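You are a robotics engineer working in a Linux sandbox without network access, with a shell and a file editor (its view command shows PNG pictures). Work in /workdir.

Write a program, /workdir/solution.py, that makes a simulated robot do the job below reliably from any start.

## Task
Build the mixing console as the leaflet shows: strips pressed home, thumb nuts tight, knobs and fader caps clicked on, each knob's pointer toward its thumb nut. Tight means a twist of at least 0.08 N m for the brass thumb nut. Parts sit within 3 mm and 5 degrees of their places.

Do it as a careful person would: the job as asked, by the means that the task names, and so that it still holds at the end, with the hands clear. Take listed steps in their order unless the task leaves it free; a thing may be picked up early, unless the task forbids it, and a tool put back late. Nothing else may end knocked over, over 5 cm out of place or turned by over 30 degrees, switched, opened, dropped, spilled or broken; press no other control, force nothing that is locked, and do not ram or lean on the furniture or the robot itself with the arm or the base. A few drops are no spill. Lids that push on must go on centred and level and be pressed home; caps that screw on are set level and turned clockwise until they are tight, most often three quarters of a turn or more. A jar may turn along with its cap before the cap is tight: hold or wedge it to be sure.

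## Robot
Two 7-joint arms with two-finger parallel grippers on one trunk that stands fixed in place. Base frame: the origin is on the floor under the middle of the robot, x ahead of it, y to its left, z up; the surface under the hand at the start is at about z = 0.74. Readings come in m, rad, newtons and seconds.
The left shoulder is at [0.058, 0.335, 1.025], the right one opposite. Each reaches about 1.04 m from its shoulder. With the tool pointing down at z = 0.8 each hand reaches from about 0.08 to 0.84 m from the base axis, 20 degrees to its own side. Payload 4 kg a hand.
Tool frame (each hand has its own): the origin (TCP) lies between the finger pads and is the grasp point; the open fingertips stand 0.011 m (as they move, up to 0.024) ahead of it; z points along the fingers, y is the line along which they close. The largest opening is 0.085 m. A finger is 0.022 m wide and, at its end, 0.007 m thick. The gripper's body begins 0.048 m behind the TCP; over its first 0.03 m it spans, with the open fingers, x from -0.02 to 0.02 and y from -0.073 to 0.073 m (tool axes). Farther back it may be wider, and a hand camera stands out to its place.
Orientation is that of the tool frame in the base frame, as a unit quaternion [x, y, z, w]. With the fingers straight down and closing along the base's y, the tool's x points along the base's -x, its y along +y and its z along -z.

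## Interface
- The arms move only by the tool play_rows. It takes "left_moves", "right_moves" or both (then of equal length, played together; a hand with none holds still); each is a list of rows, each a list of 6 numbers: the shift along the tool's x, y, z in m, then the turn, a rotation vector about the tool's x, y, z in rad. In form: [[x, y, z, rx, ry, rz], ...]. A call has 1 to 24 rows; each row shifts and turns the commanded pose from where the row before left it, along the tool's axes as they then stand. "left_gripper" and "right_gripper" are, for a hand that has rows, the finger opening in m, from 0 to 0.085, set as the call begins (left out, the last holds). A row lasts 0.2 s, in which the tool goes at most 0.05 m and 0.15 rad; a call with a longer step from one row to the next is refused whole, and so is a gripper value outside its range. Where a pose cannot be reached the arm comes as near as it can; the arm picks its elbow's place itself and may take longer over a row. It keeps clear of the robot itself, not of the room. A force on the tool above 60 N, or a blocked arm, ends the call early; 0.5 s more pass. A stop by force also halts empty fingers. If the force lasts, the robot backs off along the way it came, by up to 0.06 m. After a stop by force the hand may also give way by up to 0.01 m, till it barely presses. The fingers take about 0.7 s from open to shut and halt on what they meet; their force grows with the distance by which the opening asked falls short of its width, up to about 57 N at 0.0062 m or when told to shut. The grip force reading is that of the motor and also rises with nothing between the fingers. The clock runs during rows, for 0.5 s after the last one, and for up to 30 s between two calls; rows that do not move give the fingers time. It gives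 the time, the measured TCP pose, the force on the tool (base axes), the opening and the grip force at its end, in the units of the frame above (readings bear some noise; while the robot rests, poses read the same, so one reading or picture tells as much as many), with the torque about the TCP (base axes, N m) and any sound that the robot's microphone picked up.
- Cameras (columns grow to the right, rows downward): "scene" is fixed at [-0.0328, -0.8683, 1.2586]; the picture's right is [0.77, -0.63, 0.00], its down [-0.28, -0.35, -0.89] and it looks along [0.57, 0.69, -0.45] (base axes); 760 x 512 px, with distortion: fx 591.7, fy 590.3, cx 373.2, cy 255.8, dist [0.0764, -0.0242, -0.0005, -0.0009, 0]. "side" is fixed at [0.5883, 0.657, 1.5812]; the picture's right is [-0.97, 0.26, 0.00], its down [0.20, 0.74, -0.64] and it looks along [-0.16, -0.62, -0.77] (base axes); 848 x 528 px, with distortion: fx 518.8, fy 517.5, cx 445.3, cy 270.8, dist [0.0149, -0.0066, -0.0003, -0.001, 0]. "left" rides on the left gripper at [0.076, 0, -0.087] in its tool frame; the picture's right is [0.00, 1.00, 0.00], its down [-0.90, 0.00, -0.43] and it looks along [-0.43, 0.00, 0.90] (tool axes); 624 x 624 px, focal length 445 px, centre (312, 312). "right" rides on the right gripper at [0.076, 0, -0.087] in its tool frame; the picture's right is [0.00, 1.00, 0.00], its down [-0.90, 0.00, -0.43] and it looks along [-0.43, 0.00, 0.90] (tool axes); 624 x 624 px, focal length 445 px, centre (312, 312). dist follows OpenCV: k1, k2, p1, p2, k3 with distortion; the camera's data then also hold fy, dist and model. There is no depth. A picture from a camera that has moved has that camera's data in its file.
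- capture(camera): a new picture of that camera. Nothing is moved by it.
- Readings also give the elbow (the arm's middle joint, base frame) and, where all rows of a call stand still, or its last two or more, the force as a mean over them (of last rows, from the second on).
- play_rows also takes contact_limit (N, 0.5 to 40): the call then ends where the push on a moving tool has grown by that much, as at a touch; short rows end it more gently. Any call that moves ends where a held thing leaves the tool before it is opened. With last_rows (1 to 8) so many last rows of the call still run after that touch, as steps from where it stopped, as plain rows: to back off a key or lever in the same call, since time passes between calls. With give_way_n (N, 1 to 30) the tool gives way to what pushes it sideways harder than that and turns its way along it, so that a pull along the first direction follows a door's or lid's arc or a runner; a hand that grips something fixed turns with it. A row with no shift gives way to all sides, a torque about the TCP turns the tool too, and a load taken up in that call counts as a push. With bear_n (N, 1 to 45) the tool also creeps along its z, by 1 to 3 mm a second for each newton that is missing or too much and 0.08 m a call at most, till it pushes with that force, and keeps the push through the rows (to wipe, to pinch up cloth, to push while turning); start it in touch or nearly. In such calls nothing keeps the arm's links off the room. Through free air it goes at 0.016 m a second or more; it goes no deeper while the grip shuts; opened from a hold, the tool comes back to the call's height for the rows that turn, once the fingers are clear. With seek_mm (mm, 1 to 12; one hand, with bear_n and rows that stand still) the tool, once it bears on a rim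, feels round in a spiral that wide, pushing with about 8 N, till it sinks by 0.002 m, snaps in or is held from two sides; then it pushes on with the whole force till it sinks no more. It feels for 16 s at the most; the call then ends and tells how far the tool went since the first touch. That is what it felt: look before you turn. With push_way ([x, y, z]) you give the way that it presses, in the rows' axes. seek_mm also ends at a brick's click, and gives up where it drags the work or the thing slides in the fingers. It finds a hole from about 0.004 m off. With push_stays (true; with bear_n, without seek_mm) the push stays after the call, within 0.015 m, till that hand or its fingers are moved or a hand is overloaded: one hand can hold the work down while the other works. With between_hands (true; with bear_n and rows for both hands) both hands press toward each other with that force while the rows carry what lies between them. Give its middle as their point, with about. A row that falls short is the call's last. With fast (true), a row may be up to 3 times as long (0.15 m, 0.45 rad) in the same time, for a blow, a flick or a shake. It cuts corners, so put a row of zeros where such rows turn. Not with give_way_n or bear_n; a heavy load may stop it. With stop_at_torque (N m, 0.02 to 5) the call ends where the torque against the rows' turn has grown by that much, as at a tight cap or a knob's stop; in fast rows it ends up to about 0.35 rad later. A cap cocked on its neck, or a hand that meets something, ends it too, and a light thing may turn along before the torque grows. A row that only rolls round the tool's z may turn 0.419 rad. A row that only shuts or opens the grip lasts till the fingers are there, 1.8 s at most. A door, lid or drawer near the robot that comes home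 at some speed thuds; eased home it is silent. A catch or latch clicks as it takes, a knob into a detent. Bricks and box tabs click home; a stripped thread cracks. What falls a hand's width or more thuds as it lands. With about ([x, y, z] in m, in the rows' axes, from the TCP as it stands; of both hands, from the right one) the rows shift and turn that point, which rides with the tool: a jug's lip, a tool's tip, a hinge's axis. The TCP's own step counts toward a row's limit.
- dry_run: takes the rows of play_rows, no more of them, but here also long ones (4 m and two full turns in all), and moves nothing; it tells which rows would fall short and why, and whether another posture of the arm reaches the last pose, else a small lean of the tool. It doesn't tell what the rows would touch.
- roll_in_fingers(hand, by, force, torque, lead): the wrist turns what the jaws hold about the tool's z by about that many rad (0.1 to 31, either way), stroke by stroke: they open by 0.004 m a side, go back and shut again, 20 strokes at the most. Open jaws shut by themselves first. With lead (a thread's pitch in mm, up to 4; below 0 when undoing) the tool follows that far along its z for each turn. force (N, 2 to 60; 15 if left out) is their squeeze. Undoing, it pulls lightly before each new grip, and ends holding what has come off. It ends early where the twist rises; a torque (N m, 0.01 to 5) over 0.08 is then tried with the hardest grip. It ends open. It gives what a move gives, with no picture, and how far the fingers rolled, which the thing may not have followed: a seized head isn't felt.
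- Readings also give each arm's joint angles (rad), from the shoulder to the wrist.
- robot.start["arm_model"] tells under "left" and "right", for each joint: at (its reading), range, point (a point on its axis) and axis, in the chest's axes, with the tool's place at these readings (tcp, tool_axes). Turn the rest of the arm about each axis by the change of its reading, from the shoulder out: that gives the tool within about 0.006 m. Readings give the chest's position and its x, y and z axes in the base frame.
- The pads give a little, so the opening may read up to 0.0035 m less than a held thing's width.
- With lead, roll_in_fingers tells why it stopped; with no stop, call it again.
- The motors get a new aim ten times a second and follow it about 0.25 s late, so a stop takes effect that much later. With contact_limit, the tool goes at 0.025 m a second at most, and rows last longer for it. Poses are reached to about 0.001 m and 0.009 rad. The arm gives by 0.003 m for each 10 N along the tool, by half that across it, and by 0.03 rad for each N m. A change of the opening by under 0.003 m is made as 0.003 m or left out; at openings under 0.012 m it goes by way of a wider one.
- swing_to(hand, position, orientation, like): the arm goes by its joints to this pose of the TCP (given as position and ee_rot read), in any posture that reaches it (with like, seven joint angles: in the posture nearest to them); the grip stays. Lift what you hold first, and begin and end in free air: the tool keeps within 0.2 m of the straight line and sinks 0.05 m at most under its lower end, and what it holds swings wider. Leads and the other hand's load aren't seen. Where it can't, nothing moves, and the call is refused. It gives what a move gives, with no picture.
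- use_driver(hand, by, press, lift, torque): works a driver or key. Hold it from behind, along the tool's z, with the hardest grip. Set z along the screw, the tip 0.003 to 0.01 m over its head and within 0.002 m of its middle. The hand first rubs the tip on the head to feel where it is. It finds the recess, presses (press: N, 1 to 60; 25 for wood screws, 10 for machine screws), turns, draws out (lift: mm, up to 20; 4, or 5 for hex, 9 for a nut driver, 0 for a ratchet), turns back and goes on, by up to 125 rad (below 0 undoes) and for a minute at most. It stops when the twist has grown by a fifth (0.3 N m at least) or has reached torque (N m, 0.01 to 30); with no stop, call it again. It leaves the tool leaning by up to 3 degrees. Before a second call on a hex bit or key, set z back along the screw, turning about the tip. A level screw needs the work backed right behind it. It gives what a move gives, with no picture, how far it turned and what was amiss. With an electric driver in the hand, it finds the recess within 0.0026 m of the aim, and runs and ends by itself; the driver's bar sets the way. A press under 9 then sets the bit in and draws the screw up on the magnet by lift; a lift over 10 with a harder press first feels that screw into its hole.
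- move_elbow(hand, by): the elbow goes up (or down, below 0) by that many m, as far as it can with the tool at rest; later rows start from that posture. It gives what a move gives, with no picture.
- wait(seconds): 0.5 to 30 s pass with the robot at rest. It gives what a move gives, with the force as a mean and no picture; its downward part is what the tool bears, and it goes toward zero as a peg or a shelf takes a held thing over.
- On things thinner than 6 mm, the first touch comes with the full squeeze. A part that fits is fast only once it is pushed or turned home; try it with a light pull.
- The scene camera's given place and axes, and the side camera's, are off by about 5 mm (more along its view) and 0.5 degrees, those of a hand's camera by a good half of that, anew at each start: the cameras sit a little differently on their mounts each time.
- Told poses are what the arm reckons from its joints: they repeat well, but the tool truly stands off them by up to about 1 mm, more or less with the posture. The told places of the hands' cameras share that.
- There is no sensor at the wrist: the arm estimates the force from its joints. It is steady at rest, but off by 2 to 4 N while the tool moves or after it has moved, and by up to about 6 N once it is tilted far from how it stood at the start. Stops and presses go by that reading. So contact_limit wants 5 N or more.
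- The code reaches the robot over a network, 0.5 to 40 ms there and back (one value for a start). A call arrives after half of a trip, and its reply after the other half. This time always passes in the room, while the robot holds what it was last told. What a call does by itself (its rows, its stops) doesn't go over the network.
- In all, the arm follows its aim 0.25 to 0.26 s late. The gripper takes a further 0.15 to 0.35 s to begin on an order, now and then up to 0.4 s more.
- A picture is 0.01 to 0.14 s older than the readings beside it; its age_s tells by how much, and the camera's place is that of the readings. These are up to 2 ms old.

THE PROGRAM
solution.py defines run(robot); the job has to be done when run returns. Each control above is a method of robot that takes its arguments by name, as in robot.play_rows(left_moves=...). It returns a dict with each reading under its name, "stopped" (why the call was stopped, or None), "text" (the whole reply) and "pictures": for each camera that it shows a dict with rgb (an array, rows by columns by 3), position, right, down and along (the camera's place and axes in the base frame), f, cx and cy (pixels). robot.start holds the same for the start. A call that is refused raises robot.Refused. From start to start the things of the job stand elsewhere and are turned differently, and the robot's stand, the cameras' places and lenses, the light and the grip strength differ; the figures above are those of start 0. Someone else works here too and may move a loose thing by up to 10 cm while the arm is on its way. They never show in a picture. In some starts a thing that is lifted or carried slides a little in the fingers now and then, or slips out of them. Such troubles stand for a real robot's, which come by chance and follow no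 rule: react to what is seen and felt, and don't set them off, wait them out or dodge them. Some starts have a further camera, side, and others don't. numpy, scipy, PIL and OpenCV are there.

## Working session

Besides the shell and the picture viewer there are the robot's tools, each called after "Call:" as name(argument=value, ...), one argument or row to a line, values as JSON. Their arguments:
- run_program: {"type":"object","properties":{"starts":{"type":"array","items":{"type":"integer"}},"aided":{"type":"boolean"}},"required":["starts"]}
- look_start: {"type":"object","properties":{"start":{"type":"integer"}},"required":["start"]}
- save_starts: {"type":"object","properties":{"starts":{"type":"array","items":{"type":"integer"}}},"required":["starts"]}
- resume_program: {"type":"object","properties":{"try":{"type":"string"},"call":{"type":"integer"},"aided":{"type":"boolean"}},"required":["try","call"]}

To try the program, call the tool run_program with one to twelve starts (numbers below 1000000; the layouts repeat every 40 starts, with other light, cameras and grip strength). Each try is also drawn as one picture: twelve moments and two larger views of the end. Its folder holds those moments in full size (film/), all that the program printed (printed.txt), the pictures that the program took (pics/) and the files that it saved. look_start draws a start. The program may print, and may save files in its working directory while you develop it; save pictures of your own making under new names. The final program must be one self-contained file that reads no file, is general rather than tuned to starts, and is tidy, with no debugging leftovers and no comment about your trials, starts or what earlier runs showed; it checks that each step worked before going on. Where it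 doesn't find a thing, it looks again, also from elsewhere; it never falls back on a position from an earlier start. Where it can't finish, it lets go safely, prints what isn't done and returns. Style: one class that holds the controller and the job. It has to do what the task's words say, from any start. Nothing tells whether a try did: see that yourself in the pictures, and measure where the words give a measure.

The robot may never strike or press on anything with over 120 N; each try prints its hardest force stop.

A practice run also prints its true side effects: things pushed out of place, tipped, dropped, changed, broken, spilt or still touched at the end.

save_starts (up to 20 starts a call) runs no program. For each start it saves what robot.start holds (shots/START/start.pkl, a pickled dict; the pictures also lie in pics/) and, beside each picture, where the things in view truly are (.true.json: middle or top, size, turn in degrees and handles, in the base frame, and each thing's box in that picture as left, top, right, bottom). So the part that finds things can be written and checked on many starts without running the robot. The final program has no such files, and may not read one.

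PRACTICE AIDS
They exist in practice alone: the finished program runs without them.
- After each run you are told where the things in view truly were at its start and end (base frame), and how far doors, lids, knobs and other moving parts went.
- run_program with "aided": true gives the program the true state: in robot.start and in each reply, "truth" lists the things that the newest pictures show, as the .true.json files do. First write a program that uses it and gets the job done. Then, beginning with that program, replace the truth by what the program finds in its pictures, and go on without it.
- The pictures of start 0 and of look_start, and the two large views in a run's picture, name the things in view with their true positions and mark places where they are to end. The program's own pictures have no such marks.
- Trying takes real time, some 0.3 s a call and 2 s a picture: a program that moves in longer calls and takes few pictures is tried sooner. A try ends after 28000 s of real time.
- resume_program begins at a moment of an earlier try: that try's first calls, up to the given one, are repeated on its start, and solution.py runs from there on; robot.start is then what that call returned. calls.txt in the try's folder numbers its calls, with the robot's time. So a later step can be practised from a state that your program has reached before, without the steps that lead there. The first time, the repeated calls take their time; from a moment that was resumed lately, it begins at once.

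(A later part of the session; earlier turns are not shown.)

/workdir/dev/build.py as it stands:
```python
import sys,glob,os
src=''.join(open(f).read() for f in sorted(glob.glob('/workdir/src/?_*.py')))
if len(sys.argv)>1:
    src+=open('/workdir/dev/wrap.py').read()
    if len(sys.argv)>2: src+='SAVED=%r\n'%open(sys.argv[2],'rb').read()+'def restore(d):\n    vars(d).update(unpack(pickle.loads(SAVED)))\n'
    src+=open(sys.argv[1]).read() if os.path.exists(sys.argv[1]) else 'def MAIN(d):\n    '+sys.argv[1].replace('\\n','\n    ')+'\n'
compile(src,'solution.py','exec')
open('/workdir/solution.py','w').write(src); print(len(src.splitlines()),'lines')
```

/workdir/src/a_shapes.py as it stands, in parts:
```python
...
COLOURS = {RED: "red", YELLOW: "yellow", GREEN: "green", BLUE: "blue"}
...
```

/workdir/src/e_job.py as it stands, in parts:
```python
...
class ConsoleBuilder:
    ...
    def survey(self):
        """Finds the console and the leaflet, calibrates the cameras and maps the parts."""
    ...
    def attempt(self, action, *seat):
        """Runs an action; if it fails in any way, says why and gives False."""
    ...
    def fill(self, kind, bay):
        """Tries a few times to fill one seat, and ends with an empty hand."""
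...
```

View /workdir/pics/last_035.png

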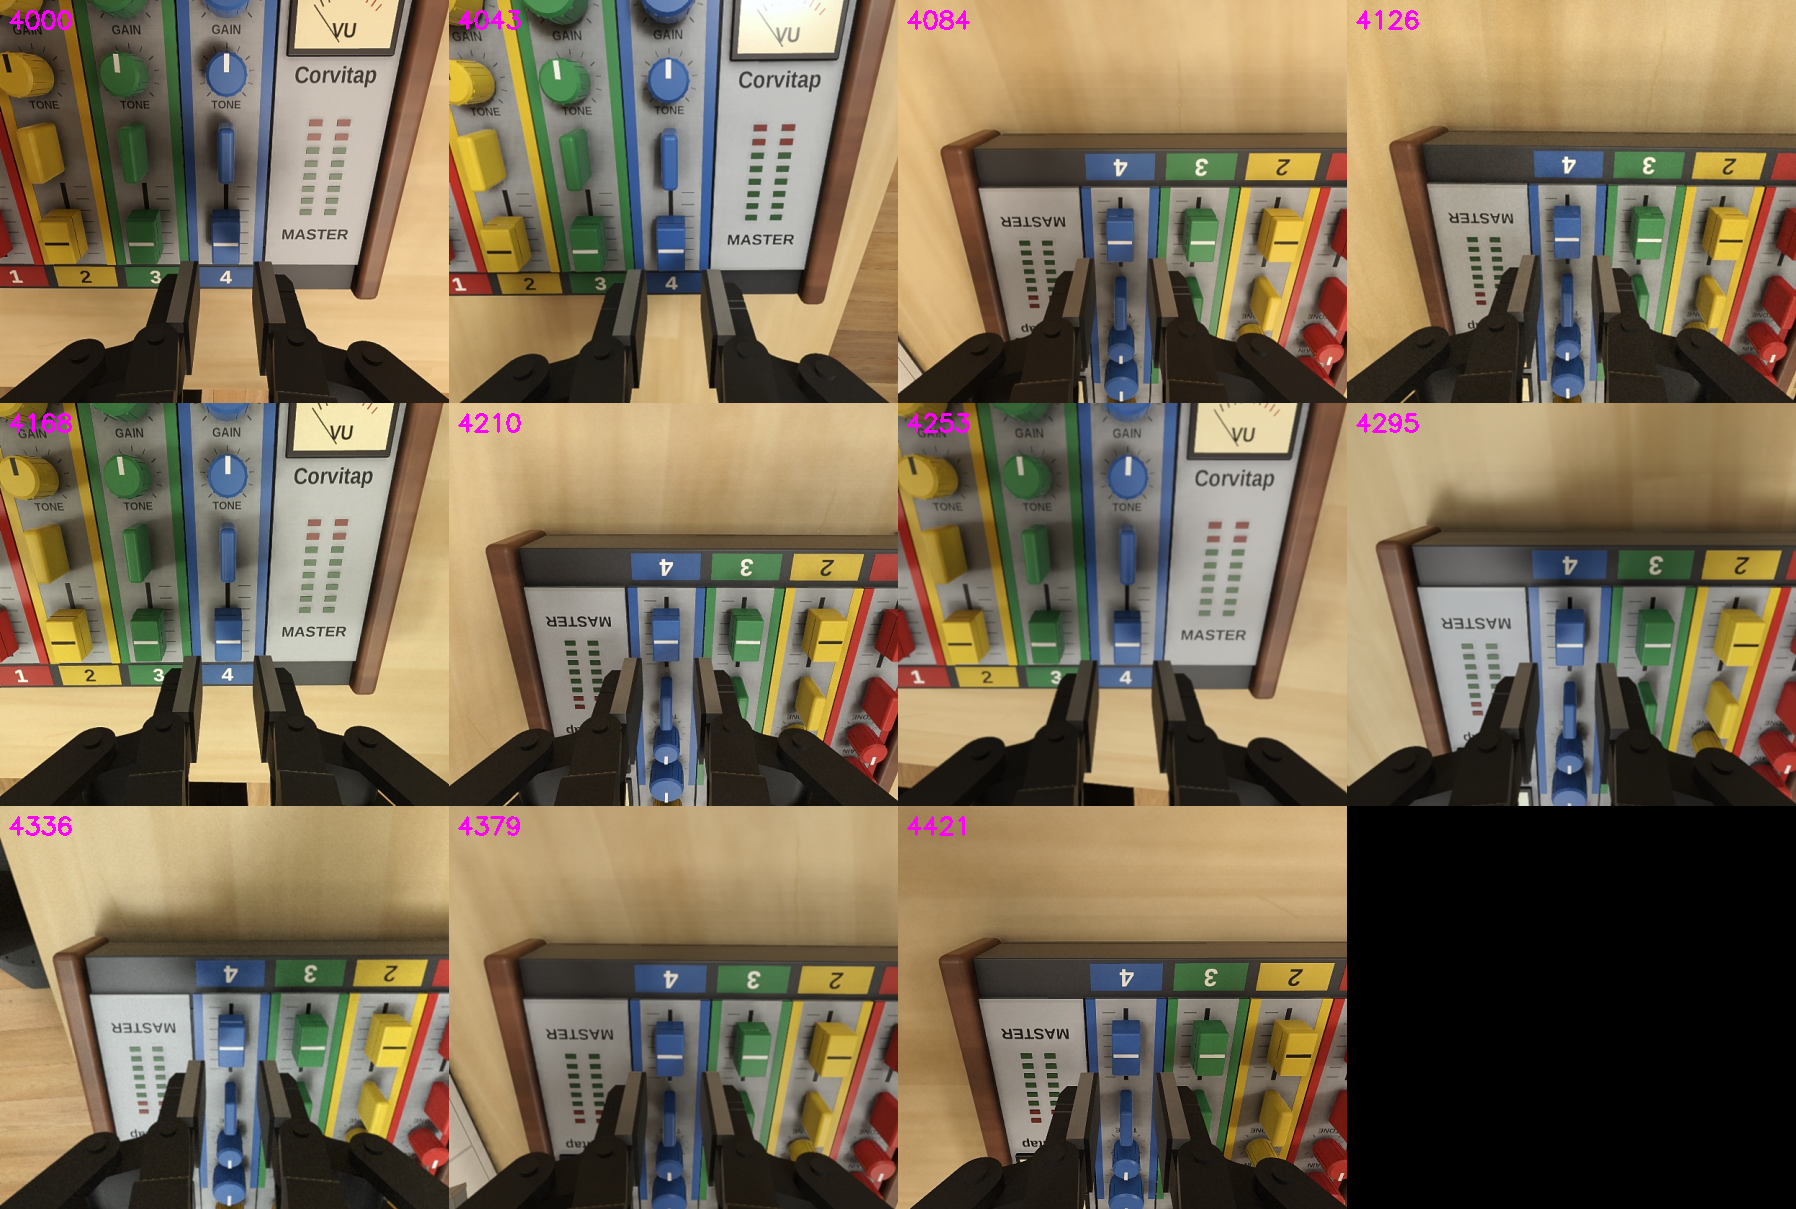

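View /workdir/pics/red_035s.png

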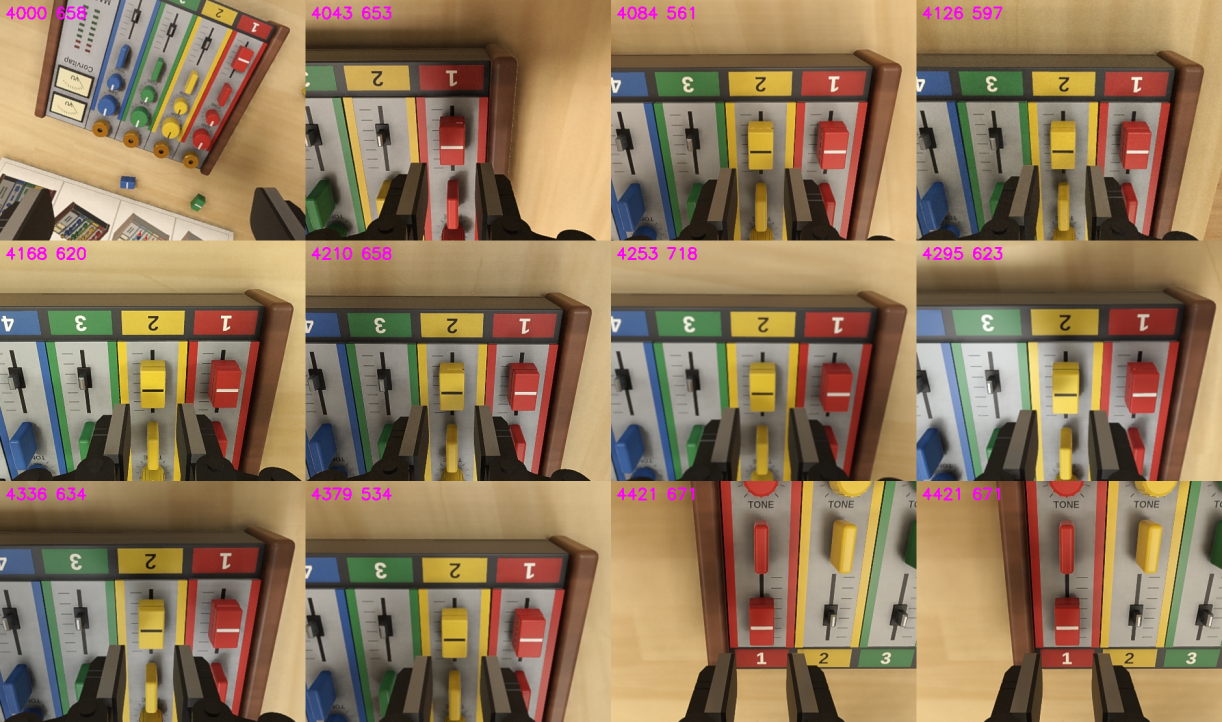

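Call:
run_program(
  starts=[5022,5064,5105,5147,5188,5229,5270,5312,5354,5396,5439],
  aided=false,
)

```text
start 5022: the program ran to its end; ended at 1648 s after 674 calls; force stops 0; side effects: none; picture: runs/036_start5022/film.png
truly, at the start (base frame, m): console frame middle [0.513, -0.084, 0.772], turned -92.0 degrees; red channel strip middle [0.51, -0.431, 0.76], turned 178.0 degrees; yellow channel strip middle [0.576, 0.087, 0.772], turned -91.0 degrees; green channel strip middle [0.524, 0.184, 0.772], turned -78.0 degrees; blue channel strip middle [0.567, -0.294, 0.76], turned -90.0 degrees; brass thumb nut middle [0.32, -0.389, 0.747], turned -82.0 degrees; brass thumb nut middle [0.373, -0.294, 0.747], turned 57.0 degrees; brass thumb nut middle [0.581, 0.288, 0.747], turned 152.0 degrees; brass thumb nut middle [0.446, 0.256, 0.747], turned -61.0 degrees; large red knob middle [0.805, 0.189, 0.749], turned 21.0 degrees; large yellow knob middle [0.513, -0.556, 0.749], turned 28.0 degrees; large green knob middle [0.433, -0.386, 0.749], turned -152.0 degrees; large blue knob middle [0.365, -0.033, 0.749], turned -109.0 degrees; small red knob middle [0.556, 0.362, 0.749], turned 142.0 degrees; small yellow knob middle [0.684, -0.502, 0.749], turned 79.0 degrees; small green knob middle [0.676, -0.391, 0.749], turned 37.0 degrees
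truly, at the end (base frame, m): console frame middle [0.513, -0.084, 0.772], turned -93.0 degrees; red channel strip middle [0.526, 0.005, 0.783], turned -93.0 degrees; yellow channel strip middle [0.524, -0.037, 0.783], turned -93.0 degrees; green channel strip middle [0.522, -0.079, 0.783], turned -93.0 degrees; blue channel strip middle [0.52, -0.121, 0.783], turned -93.0 degrees; brass thumb nut middle [0.596, -0.124, 0.801], turned -175.0 degrees; brass thumb nut middle [0.602, 0.002, 0.801], turned -36.0 degrees; brass thumb nut middle [0.6, -0.04, 0.801], turned 62.0 degrees; brass thumb nut middle [0.598, -0.082, 0.801], turned -152.0 degrees; large red knob middle [0.567, 0.003, 0.804], turned -93.0 degrees; large yellow knob middle [0.565, -0.039, 0.804], turned -92.0 degrees; large green knob middle [0.563, -0.081, 0.804], turned -93.0 degrees; large blue knob middle [0.561, -0.123, 0.804], turned -93.0 degrees; small red knob middle [0.535, 0.005, 0.804], turned -92.0 degrees; small yellow knob middle [0.533, -0.037, 0.804], turned -92.0 degrees; small green knob middle [0.531, -0.079, 0.804], turned -92.0 degrees
The console is built.

start 5064: the program ran to its end; ended at 1651 s after 688 calls; force stops 0; side effects: none; picture: runs/036_start5064/film.png
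truly, at the start (base frame, m): console frame middle [0.516, -0.086, 0.772], turned -95.0 degrees; red channel strip middle [0.408, -0.289, 0.76], turned -101.0 degrees; yellow channel strip middle [0.475, 0.122, 0.772], turned -92.0 degrees; green channel strip middle [0.548, 0.212, 0.772], turned -89.0 degrees; blue channel strip middle [0.597, -0.42, 0.76], turned -96.0 degrees; brass thumb nut middle [0.453, -0.472, 0.747], turned -163.0 degrees; brass thumb nut middle [0.805, -0.219, 0.747], turned -71.0 degrees; brass thumb nut middle [0.694, 0.422, 0.747], turned 119.0 degrees; brass thumb nut middle [0.401, 0.27, 0.747], turned 167.0 degrees; large red knob middle [0.484, 0.327, 0.749], turned -30.0 degrees; large yellow knob middle [0.707, -0.134, 0.749], turned 108.0 degrees; large green knob middle [0.729, -0.189, 0.749], turned 22.0 degrees; large blue knob middle [0.649, 0.277, 0.749], turned 72.0 degrees; small red knob middle [0.522, 0.401, 0.749], turned -108.0 degrees; small yellow knob middle [0.442, -0.406, 0.749], turned 58.0 degrees; small green knob middle [0.655, -0.247, 0.749], turned -89.0 degrees
truly, at the end (base frame, m): console frame middle [0.516, -0.086, 0.772], turned -95.0 degrees; red channel strip middle [0.532, 0.003, 0.783], turned -95.0 degrees; yellow channel strip middle [0.528, -0.039, 0.783], turned -95.0 degrees; green channel strip middle [0.525, -0.081, 0.783], turned -95.0 degrees; blue channel strip middle [0.521, -0.122, 0.783], turned -95.0 degrees; brass thumb nut middle [0.6, -0.087, 0.801], turned 100.0 degrees; brass thumb nut middle [0.607, -0.003, 0.801], turned -164.0 degrees; brass thumb nut middle [0.597, -0.129, 0.801], turned 26.0 degrees; brass thumb nut middle [0.604, -0.045, 0.801], turned 65.0 degrees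; large red knob middle [0.572, -0.001, 0.804], turned -95.0 degrees; large yellow knob middle [0.569, -0.042, 0.804], turned -95.0 degrees; large green knob middle [0.566, -0.084, 0.804], turned -94.0 degrees; large blue knob middle [0.562, -0.126, 0.804], turned -94.0 degrees; small red knob middle [0.541, 0.002, 0.804], turned -94.0 degrees; small yellow knob middle [0.537, -0.04, 0.804], turned -95.0 degrees; small green knob middle [0.534, -0.081, 0.804], turned -95.0 degrees
blue strip: the strip has slipped
yellow large knob: the large knob has slipped
The console is built.

start 5105: the program ran to its end; ended at 1545 s after 612 calls; force stops 0; side effects: none; picture: runs/036_start5105/film.png
truly, at the start (base frame, m): console frame middle [0.6, 0.021, 0.772], turned -92.0 degrees; red channel strip middle [0.609, -0.247, 0.772], turned -98.0 degrees; yellow channel strip middle [0.576, 0.187, 0.772], turned -91.0 degrees; green channel strip middle [0.584, 0.306, 0.772], turned -80.0 degrees; blue channel strip middle [0.574, -0.15, 0.772], turned -88.0 degrees; brass thumb nut middle [0.405, 0.009, 0.747], turned 157.0 degrees; brass thumb nut middle [0.521, -0.444, 0.747], turned -179.0 degrees; brass thumb nut middle [0.7, 0.399, 0.747], turned 165.0 degrees; brass thumb nut middle [0.523, 0.382, 0.747], turned -1.0 degrees; large red knob middle [0.393, 0.205, 0.749], turned 1.0 degrees; large yellow knob middle [0.639, -0.315, 0.749], turned 11.0 degrees; large green knob middle [0.586, -0.417, 0.749], turned -46.0 degrees; large blue knob middle [0.846, 0.277, 0.749], turned -25.0 degrees; small red knob middle [0.696, 0.181, 0.749], turned -98.0 degrees; small yellow knob middle [0.395, -0.394, 0.749], turned 115.0 degrees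; small green knob middle [0.313, -0.174, 0.749], turned -75.0 degrees
truly, at the end (base frame, m): console frame middle [0.6, 0.021, 0.772], turned -92.0 degrees; red channel strip middle [0.611, 0.111, 0.783], turned -92.0 degrees; yellow channel strip middle [0.61, 0.069, 0.783], turned -92.0 degrees; green channel strip middle [0.608, 0.027, 0.783], turned -92.0 degrees; blue channel strip middle [0.607, -0.015, 0.783], turned -92.0 degrees; brass thumb nut middle [0.687, 0.109, 0.801], turned 68.0 degrees; brass thumb nut middle [0.683, -0.017, 0.801], turned 91.0 degrees; brass thumb nut middle [0.685, 0.067, 0.801], turned 73.0 degrees; brass thumb nut middle [0.684, 0.025, 0.801], turned -88.0 degrees; large red knob middle [0.652, 0.109, 0.804], turned -92.0 degrees; large yellow knob middle [0.65, 0.068, 0.804], turned -92.0 degrees; large green knob middle [0.649, 0.026, 0.804], turned -91.0 degrees; large blue knob middle [0.648, -0.017, 0.804], turned -92.0 degrees; small red knob middle [0.62, 0.111, 0.804], turned -91.0 degrees; small yellow knob middle [0.619, 0.069, 0.804], turned -93.0 degrees; small green knob middle [0.617, 0.027, 0.804], turned -90.0 degrees
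The console is built.

start 5147: the program ran to its end; ended at 1598 s after 632 calls; force stops 0; side effects: none; picture: runs/036_start5147/film.png
truly, at the start (base frame, m): console frame middle [0.541, -0.04, 0.772], turned -90.0 degrees; red channel strip middle [0.766, -0.358, 0.76], turned -144.0 degrees; yellow channel strip middle [0.514, 0.138, 0.76], turned 91.0 degrees; green channel strip middle [0.579, 0.252, 0.772], turned -70.0 degrees; blue channel strip middle [0.51, -0.215, 0.76], turned -96.0 degrees; brass thumb nut middle [0.408, -0.339, 0.747], turned -34.0 degrees; brass thumb nut middle [0.377, -0.242, 0.747], turned 66.0 degrees; brass thumb nut middle [0.619, 0.407, 0.747], turned 164.0 degrees; brass thumb nut middle [0.516, 0.432, 0.747], turned 42.0 degrees; large red knob middle [0.57, 0.333, 0.749], turned -19.0 degrees; large yellow knob middle [0.69, -0.541, 0.749], turned 70.0 degrees; large green knob middle [0.578, -0.355, 0.749], turned 157.0 degrees; large blue knob middle [0.375, 0.139, 0.749], turned -40.0 degrees; small red knob middle [0.446, 0.305, 0.749], turned 165.0 degrees; small yellow knob middle [0.537, -0.285, 0.749], turned 138.0 degrees; small green knob middle [0.51, -0.389, 0.749], turned 163.0 degrees
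truly, at the end (base frame, m): console frame middle [0.541, -0.04, 0.772], turned -90.0 degrees; red channel strip middle [0.55, 0.05, 0.783], turned -90.0 degrees; yellow channel strip middle [0.55, 0.008, 0.783], turned -90.0 degrees; green channel strip middle [0.55, -0.034, 0.783], turned -90.0 degrees; blue channel strip middle [0.55, -0.076, 0.783], turned -90.0 degrees; brass thumb nut middle [0.626, -0.034, 0.801], turned -120.0 degrees; brass thumb nut middle [0.626, 0.05, 0.801], turned -21.0 degrees; brass thumb nut middle [0.626, 0.008, 0.801], turned 73.0 degrees; brass thumb nut middle [0.626, -0.076, 0.801], turned -47.0 degrees; large red knob middle [0.591, 0.05, 0.804], turned -91.0 degrees; large yellow knob middle [0.591, 0.008, 0.804], turned -90.0 degrees; large green knob middle [0.591, -0.034, 0.804], turned -90.0 degrees; large blue knob middle [0.591, -0.076, 0.804], turned -89.0 degrees; small red knob middle [0.559, 0.05, 0.804], turned -90.0 degrees; small yellow knob middle [0.559, 0.008, 0.804], turned -90.0 degrees; small green knob middle [0.559, -0.034, 0.804], turned -88.0 degrees
The console is built.

start 5188: the program ran to its end; ended at 1707 s after 723 calls; force stops 0; side effects: none; picture: runs/036_start5188/film.png
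truly, at the start (base frame, m): console frame middle [0.541, -0.09, 0.772], turned -90.0 degrees; red channel strip middle [0.51, -0.333, 0.772], turned -87.0 degrees; yellow channel strip middle [0.606, 0.076, 0.772], turned -89.0 degrees; green channel strip middle [0.405, 0.158, 0.76], turned 85.0 degrees; blue channel strip middle [0.576, -0.265, 0.772], turned -91.0 degrees; brass thumb nut middle [0.424, -0.478, 0.747], turned -19.0 degrees; brass thumb nut middle [0.344, -0.186, 0.747], turned 77.0 degrees; brass thumb nut middle [0.64, 0.262, 0.747], turned -170.0 degrees; brass thumb nut middle [0.586, 0.213, 0.747], turned -76.0 degrees; large red knob middle [0.524, 0.369, 0.749], turned 26.0 degrees; large yellow knob middle [0.465, -0.534, 0.749], turned -47.0 degrees; large green knob middle [0.366, -0.305, 0.749], turned 80.0 degrees; large blue knob middle [0.729, 0.354, 0.749], turned 156.0 degrees; small red knob middle [0.642, 0.21, 0.749], turned -57.0 degrees; small yellow knob middle [0.516, -0.485, 0.749], turned -134.0 degrees; small green knob middle [0.516, -0.557, 0.749], turned 174.0 degrees
truly, at the end (base frame, m): console frame middle [0.542, -0.09, 0.772], turned -90.0 degrees; red channel strip middle [0.55, 0.0, 0.783], turned -90.0 degrees; yellow channel strip middle [0.55, -0.042, 0.782], turned -90.0 degrees; green channel strip middle [0.55, -0.084, 0.783], turned -90.0 degrees; blue channel strip middle [0.55, -0.126, 0.783], turned -90.0 degrees; brass thumb nut middle [0.626, -0.126, 0.801], turned 146.0 degrees; brass thumb nut middle [0.626, 0.0, 0.801], turned -15.0 degrees; brass thumb nut middle [0.626, -0.084, 0.801], turned 100.0 degrees; brass thumb nut middle [0.626, -0.042, 0.801], turned -166.0 degrees; large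 red knob middle [0.591, -0.001, 0.804], turned -90.0 degrees; large yellow knob middle [0.591, -0.043, 0.804], turned -90.0 degrees; large green knob middle [0.591, -0.084, 0.804], turned -90.0 degrees; large blue knob middle [0.591, -0.126, 0.804], turned -90.0 degrees; small red knob middle [0.559, 0.0, 0.804], turned -89.0 degrees; small yellow knob middle [0.559, -0.042, 0.804], turned -91.0 degrees; small green knob middle [0.559, -0.084, 0.804], turned -91.0 degrees
green strip: the strip has slipped
thumb nut of the blue strip: the nut has slipped
The console is built.

start 5229: the program ran to its end; ended at 1616 s after 662 calls; force stops 0; side effects: none; picture: runs/036_start5229/film.png
truly, at the start (base frame, m): console frame middle [0.567, 0.011, 0.772], turned -92.0 degrees; red channel strip middle [0.593, -0.262, 0.772], turned -75.0 degrees; yellow channel strip middle [0.871, 0.333, 0.76], turned -147.0 degrees; green channel strip middle [0.718, 0.273, 0.76], turned 178.0 degrees; blue channel strip middle [0.592, -0.171, 0.772], turned -93.0 degrees; brass thumb nut middle [0.726, -0.143, 0.747], turned -68.0 degrees; brass thumb nut middle [0.493, -0.459, 0.747], turned 112.0 degrees; brass thumb nut middle [0.548, 0.199, 0.747], turned 112.0 degrees; brass thumb nut middle [0.545, 0.397, 0.747], turned 79.0 degrees; large red knob middle [0.649, 0.34, 0.749], turned -24.0 degrees; large yellow knob middle [0.785, -0.358, 0.749], turned 57.0 degrees; large green knob middle [0.757, -0.446, 0.749], turned -74.0 degrees; large blue knob middle [0.715, 0.071, 0.749], turned -151.0 degrees; small red knob middle [0.639, 0.183, 0.749], turned -78.0 degrees; small yellow knob middle [0.419, -0.227, 0.749], turned 117.0 degrees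; small green knob middle [0.727, -0.003, 0.749], turned -171.0 degrees
truly, at the end (base frame, m): console frame middle [0.567, 0.01, 0.772], turned -92.0 degrees; red channel strip middle [0.578, 0.1, 0.783], turned -92.0 degrees; yellow channel strip middle [0.577, 0.058, 0.783], turned -92.0 degrees; green channel strip middle [0.575, 0.016, 0.783], turned -92.0 degrees; blue channel strip middle [0.574, -0.026, 0.783], turned -92.0 degrees; brass thumb nut middle [0.654, 0.097, 0.801], turned -161.0 degrees; brass thumb nut middle [0.65, -0.029, 0.801], turned 20.0 degrees; brass thumb nut middle [0.653, 0.055, 0.801], turned 23.0 degrees; brass thumb nut middle [0.651, 0.013, 0.801], turned -12.0 degrees; large red knob middle [0.619, 0.098, 0.804], turned -92.0 degrees; large yellow knob middle [0.618, 0.056, 0.804], turned -92.0 degrees; large green knob middle [0.616, 0.014, 0.804], turned -93.0 degrees; large blue knob middle [0.615, -0.027, 0.804], turned -93.0 degrees; small red knob middle [0.587, 0.1, 0.804], turned -92.0 degrees; small yellow knob middle [0.586, 0.058, 0.804], turned -93.0 degrees; small green knob middle [0.584, 0.016, 0.804], turned -93.0 degrees
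The console is built.

start 5270: the program ran to its end; ended at 1499 s after 568 calls; force stops 0; side effects: none; picture: runs/036_start5270/film.png
truly, at the start (base frame, m): console frame middle [0.449, 0.111, 0.772], turned -179.0 degrees; red channel strip middle [0.548, -0.156, 0.772], turned -94.0 degrees; yellow channel strip middle [0.508, 0.288, 0.772], turned -90.0 degrees; green channel strip middle [0.727, 0.401, 0.76], turned -97.0 degrees; blue channel strip middle [0.648, -0.058, 0.772], turned -88.0 degrees; brass thumb nut middle [0.429, -0.131, 0.747], turned 86.0 degrees; brass thumb nut middle [0.586, -0.423, 0.747], turned -141.0 degrees; brass thumb nut middle [0.54, 0.395, 0.747], turned 25.0 degrees; brass thumb nut middle [0.35, 0.623, 0.747], turned -135.0 degrees; large red knob middle [0.496, 0.362, 0.749], turned 50.0 degrees; large yellow knob middle [0.611, -0.26, 0.749], turned 51.0 degrees; large green knob middle [0.531, -0.246, 0.749], turned -147.0 degrees; large blue knob middle [0.692, 0.477, 0.749], turned 66.0 degrees; small red knob middle [0.535, 0.554, 0.749], turned -164.0 degrees; small yellow knob middle [0.727, 0.009, 0.749], turned -20.0 degrees; small green knob middle [0.446, -0.298, 0.749], turned 145.0 degrees
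truly, at the end (base frame, m): console frame middle [0.449, 0.111, 0.772], turned -180.0 degrees; red channel strip middle [0.539, 0.104, 0.783], turned -179.0 degrees; yellow channel strip middle [0.497, 0.103, 0.783], turned -180.0 degrees; green channel strip middle [0.455, 0.103, 0.783], turned -180.0 degrees; blue channel strip middle [0.413, 0.103, 0.783], turned -180.0 degrees; brass thumb nut middle [0.54, 0.028, 0.801], turned -93.0 degrees; brass thumb nut middle [0.456, 0.027, 0.801], turned 42.0 degrees; brass thumb nut middle [0.498, 0.027, 0.801], turned -155.0 degrees; brass thumb nut middle [0.414, 0.027, 0.801], turned 51.0 degrees; large red knob middle [0.54, 0.063, 0.804], turned -179.0 degrees; large yellow knob middle [0.497, 0.062, 0.804], turned 180.0 degrees; large green knob middle [0.456, 0.062, 0.804], turned -180.0 degrees; large blue knob middle [0.413, 0.062, 0.804], turned -180.0 degrees; small red knob middle [0.539, 0.095, 0.804], turned -178.0 degrees; small yellow knob middle [0.497, 0.094, 0.804], turned -179.0 degrees; small green knob middle [0.455, 0.094, 0.804], turned -179.0 degrees
The console is built.

start 5312: the program ran to its end; ended at 627 s after 377 calls; force stops 0; side effects: none; picture: runs/036_start5312/film.png
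truly, at the start (base frame, m): console frame middle [0.464, 0.086, 0.772], turned 1.0 degrees; red channel strip middle [0.479, -0.176, 0.76], turned 118.0 degrees; yellow channel strip middle [0.635, 0.299, 0.772], turned -80.0 degrees; green channel strip middle [0.655, 0.109, 0.76], turned -180.0 degrees; blue channel strip middle [0.587, -0.068, 0.772], turned -92.0 degrees; brass thumb nut middle [0.349, -0.212, 0.747], turned 179.0 degrees; brass thumb nut middle [0.417, -0.283, 0.747], turned 101.0 degrees; brass thumb nut middle [0.667, 0.38, 0.747], turned 115.0 degrees; brass thumb nut middle [0.441, 0.499, 0.747], turned 10.0 degrees; large red knob middle [0.748, 0.37, 0.749], turned 135.0 degrees; large yellow knob middle [0.383, -0.073, 0.749], turned 118.0 degrees; large green knob middle [0.616, -0.255, 0.749], turned -176.0 degrees; large blue knob middle [0.715, 0.109, 0.749], turned -115.0 degrees; small red knob middle [0.721, 0.201, 0.749], turned 63.0 degrees; small yellow knob middle [0.736, -0.376, 0.749], turned -156.0 degrees; small green knob middle [0.641, -0.307, 0.749], turned 74.0 degrees
truly, at the end (base frame, m): console frame middle [0.462, 0.075, 0.772], turned 3.0 degrees; red channel strip middle [0.372, 0.079, 0.783], turned 3.0 degrees; yellow channel strip middle [0.425, 0.211, 0.76], turned -88.0 degrees; green channel strip middle [0.456, 0.083, 0.783], turned 3.0 degrees; blue channel strip middle [0.498, 0.085, 0.783], turned 3.0 degrees; brass thumb nut middle [0.349, -0.212, 0.747], turned 179.0 degrees; brass thumb nut middle [0.417, -0.283, 0.747], turned 101.0 degrees; brass thumb nut middle [0.667, 0.38, 0.747], turned 115.0 degrees; brass thumb nut middle [0.441, 0.499, 0.747], turned 10.0 degrees; large red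 knob middle [0.748, 0.37, 0.749], turned 135.0 degrees; large yellow knob middle [0.383, -0.073, 0.749], turned 118.0 degrees; large green knob middle [0.616, -0.255, 0.749], turned -176.0 degrees; large blue knob middle [0.715, 0.109, 0.749], turned -115.0 degrees; small red knob middle [0.721, 0.201, 0.749], turned 63.0 degrees; small yellow knob middle [0.736, -0.376, 0.749], turned -156.0 degrees; small green knob middle [0.641, -0.307, 0.749], turned 74.0 degrees
red strip: the strip has slipped
yellow strip: the strip sits askew in the fingers
the console is not where it was
the strip has slipped
yellow strip: the hands cannot get at it
yellow strip: the hands cannot get at it
yellow strip: the hands cannot get at it
yellow strip: the hands cannot get at it
yellow strip: the hands cannot get at it
yellow strip: the hands cannot get at it
yellow strip: the hands cannot get at it
green strip: the strip sits askew in the fingers
Not done: yellow strip, thumb nut of the red strip, thumb nut of the yellow strip, thumb nut of the green strip, thumb nut of the blue strip, red large knob, yellow large knob, green large knob, blue large knob, red small knob, yellow small knob, green small knob, blue small knob, red cap, yellow cap, green cap, blue cap

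start 5354: the program ran to its end; ended at 1689 s after 739 calls; force stops 0; side effects: none; picture: runs/036_start5354/film.png
truly, at the start (base frame, m): console frame middle [0.531, 0.042, 0.772], turned -177.0 degrees; red channel strip middle [0.483, -0.352, 0.76], turned 8.0 degrees; yellow channel strip middle [0.492, 0.231, 0.76], turned -70.0 degrees; green channel strip middle [0.804, 0.335, 0.76], turned 72.0 degrees; blue channel strip middle [0.552, -0.117, 0.772], turned -97.0 degrees; brass thumb nut middle [0.73, -0.049, 0.747], turned -109.0 degrees; brass thumb nut middle [0.742, -0.253, 0.747], turned 94.0 degrees; brass thumb nut middle [0.413, 0.35, 0.747], turned 12.0 degrees; brass thumb nut middle [0.758, 0.47, 0.747], turned 158.0 degrees; large red knob middle [0.673, 0.32, 0.749], turned -139.0 degrees; large yellow knob middle [0.713, -0.441, 0.749], turned 46.0 degrees; large green knob middle [0.691, -0.116, 0.749], turned 172.0 degrees; large blue knob middle [0.594, 0.327, 0.749], turned -158.0 degrees; small red knob middle [0.655, 0.453, 0.749], turned 85.0 degrees; small yellow knob middle [0.6, -0.393, 0.749], turned 38.0 degrees; small green knob middle [0.592, -0.217, 0.749], turned -139.0 degrees
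truly, at the end (base frame, m): console frame middle [0.531, 0.042, 0.772], turned -177.0 degrees; red channel strip middle [0.621, 0.038, 0.783], turned -177.0 degrees; yellow channel strip middle [0.579, 0.036, 0.783], turned -177.0 degrees; green channel strip middle [0.537, 0.034, 0.783], turned -177.0 degrees; blue channel strip middle [0.495, 0.032, 0.783], turned -177.0 degrees; brass thumb nut middle [0.625, -0.038, 0.801], turned 78.0 degrees; brass thumb nut middle [0.583, -0.04, 0.801], turned -77.0 degrees; brass thumb nut middle [0.541, -0.042, 0.801], turned -163.0 degrees; brass thumb nut middle [0.499, -0.044, 0.801], turned -14.0 degrees; large red knob middle [0.623, -0.003, 0.804], turned -176.0 degrees; large yellow knob middle [0.581, -0.005, 0.804], turned -177.0 degrees; large green knob middle [0.539, -0.007, 0.804], turned -177.0 degrees; large blue knob middle [0.497, -0.009, 0.804], turned -177.0 degrees; small red knob middle [0.621, 0.029, 0.804], turned -177.0 degrees; small yellow knob middle [0.58, 0.027, 0.804], turned -178.0 degrees; small green knob middle [0.537, 0.025, 0.804], turned -178.0 degrees
green cap: the cap has slipped
The console is built.

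start 5396: the program ran to its end; ended at 1924 s after 721 calls; force stops 0; side effects: none; picture: runs/036_start5396/film.png
truly, at the start (base frame, m): console frame middle [0.594, 0.104, 0.772], turned -87.0 degrees; red channel strip middle [0.459, -0.297, 0.76], turned 82.0 degrees; yellow channel strip middle [0.599, 0.287, 0.772], turned -93.0 degrees; green channel strip middle [0.525, 0.396, 0.772], turned -67.0 degrees; blue channel strip middle [0.57, -0.096, 0.772], turned -110.0 degrees; brass thumb nut middle [0.76, -0.005, 0.747], turned 92.0 degrees; brass thumb nut middle [0.605, -0.349, 0.747], turned -154.0 degrees; brass thumb nut middle [0.391, 0.242, 0.747], turned -143.0 degrees; brass thumb nut middle [0.544, 0.49, 0.747], turned 13.0 degrees; large red knob middle [0.608, 0.589, 0.749], turned 151.0 degrees; large yellow knob middle [0.451, -0.204, 0.749], turned 11.0 degrees; large green knob middle [0.681, -0.297, 0.749], turned -167.0 degrees; large blue knob middle [0.74, 0.307, 0.749], turned -69.0 degrees; small red knob middle [0.57, 0.589, 0.749], turned 3.0 degrees; small yellow knob middle [0.703, -0.344, 0.749], turned 158.0 degrees; small green knob middle [0.806, -0.293, 0.749], turned -122.0 degrees
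truly, at the end (base frame, m): console frame middle [0.594, 0.104, 0.772], turned -87.0 degrees; red channel strip middle [0.598, 0.195, 0.783], turned -87.0 degrees; yellow channel strip middle [0.598, 0.259, 0.771], turned -89.0 degrees; green channel strip middle [0.602, 0.111, 0.783], turned -87.0 degrees; blue channel strip middle [0.604, 0.069, 0.783], turned -87.0 degrees; brass thumb nut middle [0.76, -0.005, 0.747], turned 92.0 degrees; brass thumb nut middle [0.605, -0.349, 0.747], turned -154.0 degrees; brass thumb nut middle [0.391, 0.242, 0.747], turned -143.0 degrees; brass thumb nut middle [0.544, 0.49, 0.747], turned 13.0 degrees; large red knob middle [0.608, 0.589, 0.749], turned 151.0 degrees; large yellow knob middle [0.451, -0.204, 0.749], turned 11.0 degrees; large green knob middle [0.681, -0.297, 0.749], turned -167.0 degrees; large blue knob middle [0.74, 0.307, 0.749], turned -69.0 degrees; small red knob middle [0.57, 0.589, 0.749], turned 3.0 degrees; small yellow knob middle [0.703, -0.344, 0.749], turned 158.0 degrees; small green knob middle [0.806, -0.293, 0.749], turned -122.0 degrees
yellow strip: the strip has slipped
yellow strip: it could not be picked up
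yellow strip: it could not be picked up
yellow strip: it could not be picked up
yellow strip: it could not be picked up
yellow strip: it could not be picked up
yellow strip: it could not be picked up
yellow strip: it could not be picked up
Not done: yellow strip, thumb nut of the red strip, thumb nut of the yellow strip, thumb nut of the green strip, thumb nut of the blue strip, red large knob, yellow large knob, green large knob, blue large knob, red small knob, yellow small knob, green small knob, blue small knob, red cap, yellow cap, green cap, blue cap

start 5439: the program ran to its end; ended at 1518 s after 579 calls; force stops 0; side effects: none; picture: runs/036_start5439/film.png
truly, at the start (base frame, m): console frame middle [0.463, -0.03, 0.772], turned -89.0 degrees; red channel strip middle [0.409, -0.387, 0.76], turned 81.0 degrees; yellow channel strip middle [0.526, 0.137, 0.772], turned -91.0 degrees; green channel strip middle [0.496, 0.225, 0.76], turned -82.0 degrees; blue channel strip middle [0.554, -0.231, 0.772], turned -103.0 degrees; brass thumb nut middle [0.683, -0.37, 0.747], turned 51.0 degrees; brass thumb nut middle [0.327, -0.172, 0.747], turned 56.0 degrees; brass thumb nut middle [0.54, 0.522, 0.747], turned 160.0 degrees; brass thumb nut middle [0.593, 0.431, 0.747], turned -133.0 degrees; large red knob middle [0.376, 0.358, 0.749], turned 67.0 degrees; large yellow knob middle [0.616, -0.045, 0.749], turned -37.0 degrees; large green knob middle [0.544, -0.547, 0.749], turned 88.0 degrees; large blue knob middle [0.623, 0.372, 0.749], turned 143.0 degrees; small red knob middle [0.64, 0.139, 0.749], turned 176.0 degrees; small yellow knob middle [0.56, -0.49, 0.749], turned -161.0 degrees; small green knob middle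 [0.443, -0.297, 0.749], turned 2.0 degrees
truly, at the end (base frame, m): console frame middle [0.463, -0.03, 0.772], turned -89.0 degrees; red channel strip middle [0.47, 0.06, 0.783], turned -89.0 degrees; yellow channel strip middle [0.471, 0.018, 0.783], turned -89.0 degrees; green channel strip middle [0.472, -0.024, 0.783], turned -89.0 degrees; blue channel strip middle [0.472, -0.066, 0.783], turned -89.0 degrees; brass thumb nut middle [0.548, -0.023, 0.801], turned -36.0 degrees; brass thumb nut middle [0.546, 0.061, 0.801], turned -33.0 degrees; brass thumb nut middle [0.548, -0.065, 0.801], turned 75.0 degrees; brass thumb nut middle [0.547, 0.019, 0.801], turned 138.0 degrees; large red knob middle [0.511, 0.06, 0.804], turned -88.0 degrees; large yellow knob middle [0.512, 0.019, 0.804], turned -89.0 degrees; large green knob middle [0.513, -0.023, 0.804], turned -89.0 degrees; large blue knob middle [0.513, -0.066, 0.804], turned -89.0 degrees; small red knob middle [0.479, 0.06, 0.804], turned -89.0 degrees; small yellow knob middle [0.48, 0.018, 0.804], turned -89.0 degrees; small green knob middle [0.481, -0.024, 0.804], turned -90.0 degrees
The console is built.
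```

```bash
cd /workdir && cat > dev/pick.py <<'EOF'
import sys,glob,cv2,numpy as np
run=sys.argv[1]; fs=sorted(glob.glob(f'/workdir/runs/{run}/pics/*.png'),key=lambda f:int(f.split('/')[-1].split('_')[0]))
lo,hi=int(sys.argv[2]),int(sys.argv[3]); sc=float(sys.argv[4]) if len(sys.argv)>4 else 0.5; cols=int(sys.argv[5]) if len(sys.argv)>5 else 5
ims=[]
for f in fs[lo:hi]:
    im=cv2.resize(cv2.imread(f),(int(624*sc),)*2,interpolation=cv2.INTER_AREA); cv2.putText(im,f.split('/')[-1][:5],(4,18),0,0.6,(255,0,255),2); ims.append(im)
while len(ims)%cols: ims.append(np.zeros_like(ims[0]))
cv2.imwrite(f'/workdir/pics/p_{run}.png',np.vstack([np.hstack(ims[k:k+cols]) for k in range(0,len(ims),cols)]))
print(len(fs))
EOF
python3 dev/pick.py 036_start5396 15 30 0.5; python3 dev/pick.py 036_start5312 20 40 0.5; head -3 runs/036_start5312/calls.txt
```

```text
318
114
1 0.1 s capture
2 2.3 s play_rows
3 2.3 s capture
```

View /workdir/pics/p_036_start5396.png

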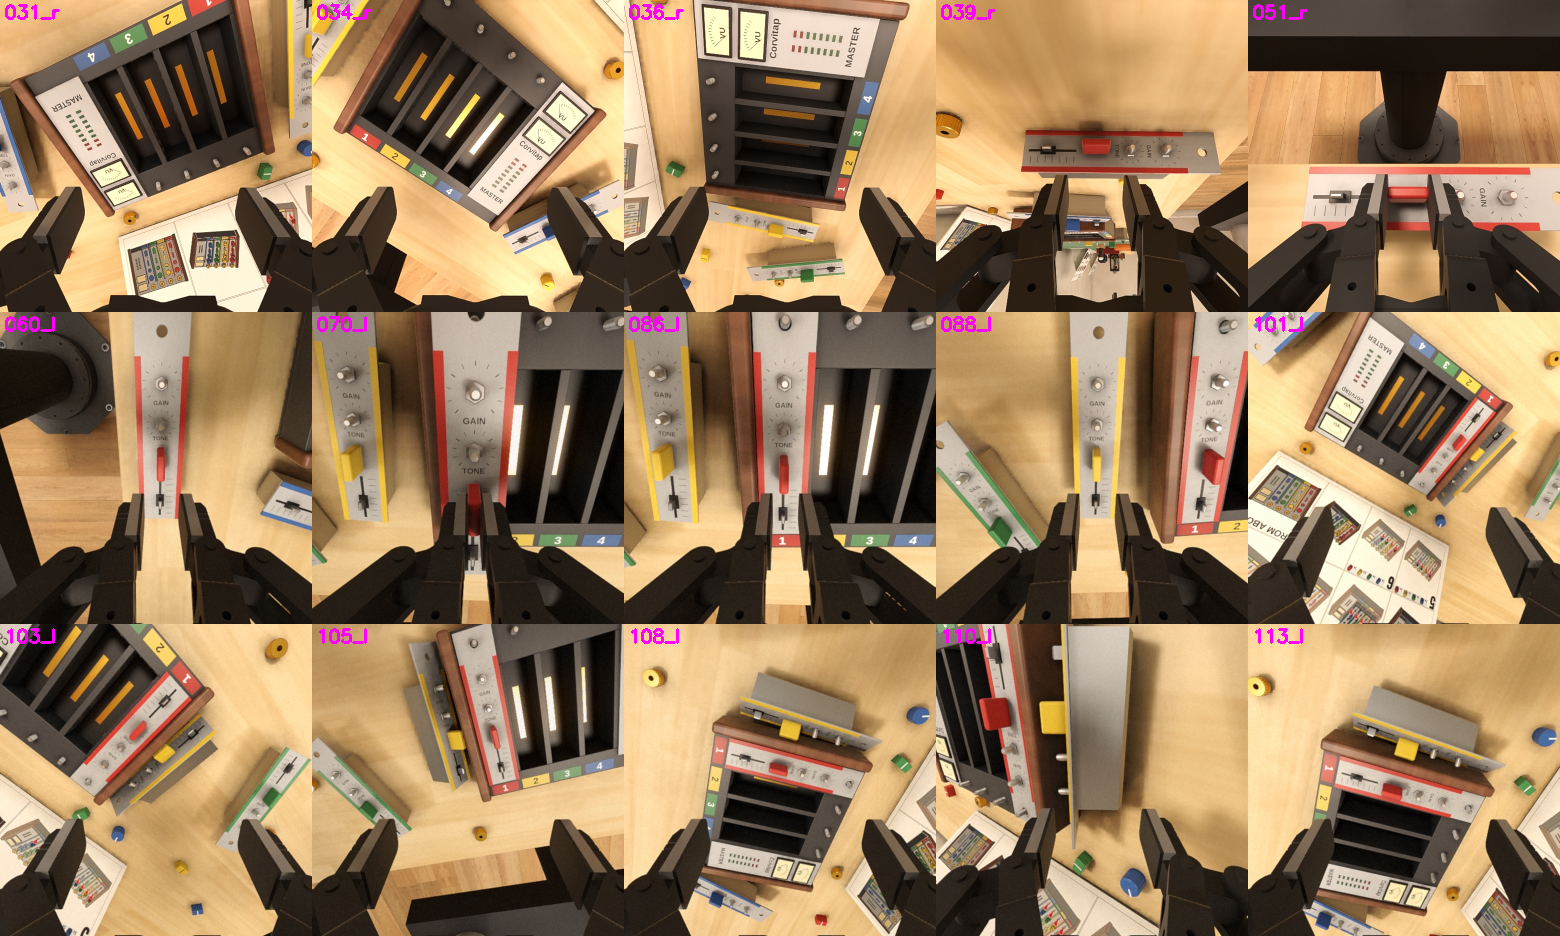

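View /workdir/pics/p_036_start5312.png

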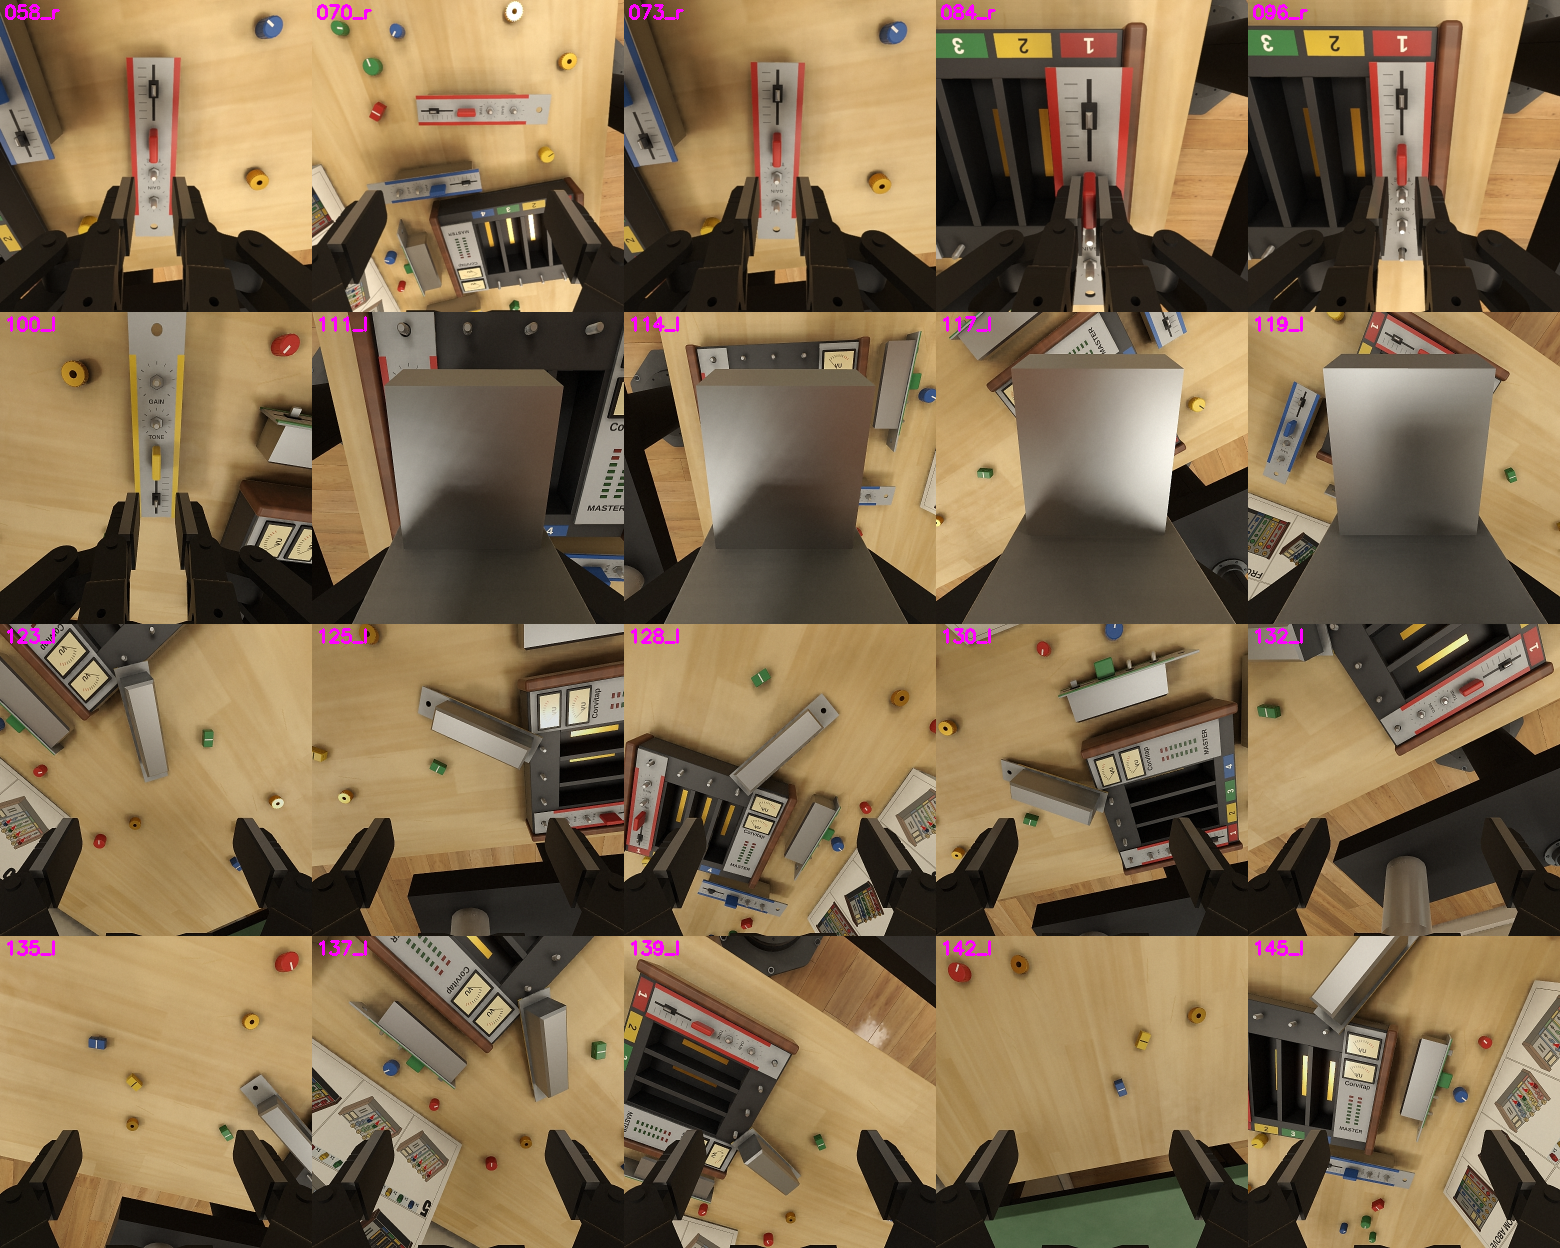

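```bash
cd /workdir && cat > dev/m_strips.py <<'EOF'
def MAIN(d):
    d.survey(); d.attempt(d.draw_console_near)
    global PATIENCE
    PATIENCE = 650
    for bay in COLOURS:
        d.fill("strip", bay)
    print(sorted(d.fitted))
EOF
python3 dev/build.py dev/m_strips.py; sed -n 88,116p runs/036_start5312/calls.txt | tr '\n' ';'
```

```text
2122 lines
88 163.3 s play_rows;89 164.6 s play_rows;90 167.9 s play_rows;91 169.4 s play_rows;92 169.4 s capture;93 170.9 s play_rows;94 173.0 s play_rows;95 173.0 s capture;96 177.3 s play_rows;97 177.3 s capture;98 181.6 s play_rows;99 181.6 s capture;100 184.9 s play_rows;101 188.0 s play_rows;102 188.0 s capture;103 193.1 s play_rows;104 193.1 s capture;105 198.4 s play_rows;106 198.4 s capture;107 204.3 s play_rows;108 204.3 s capture;109 207.4 s play_rows;110 207.4 s capture;111 211.2 s play_rows;112 211.2 s capture;113 217.0 s play_rows;114 217.0 s capture;115 220.1 s play_rows;116 220.1 s capture;
```

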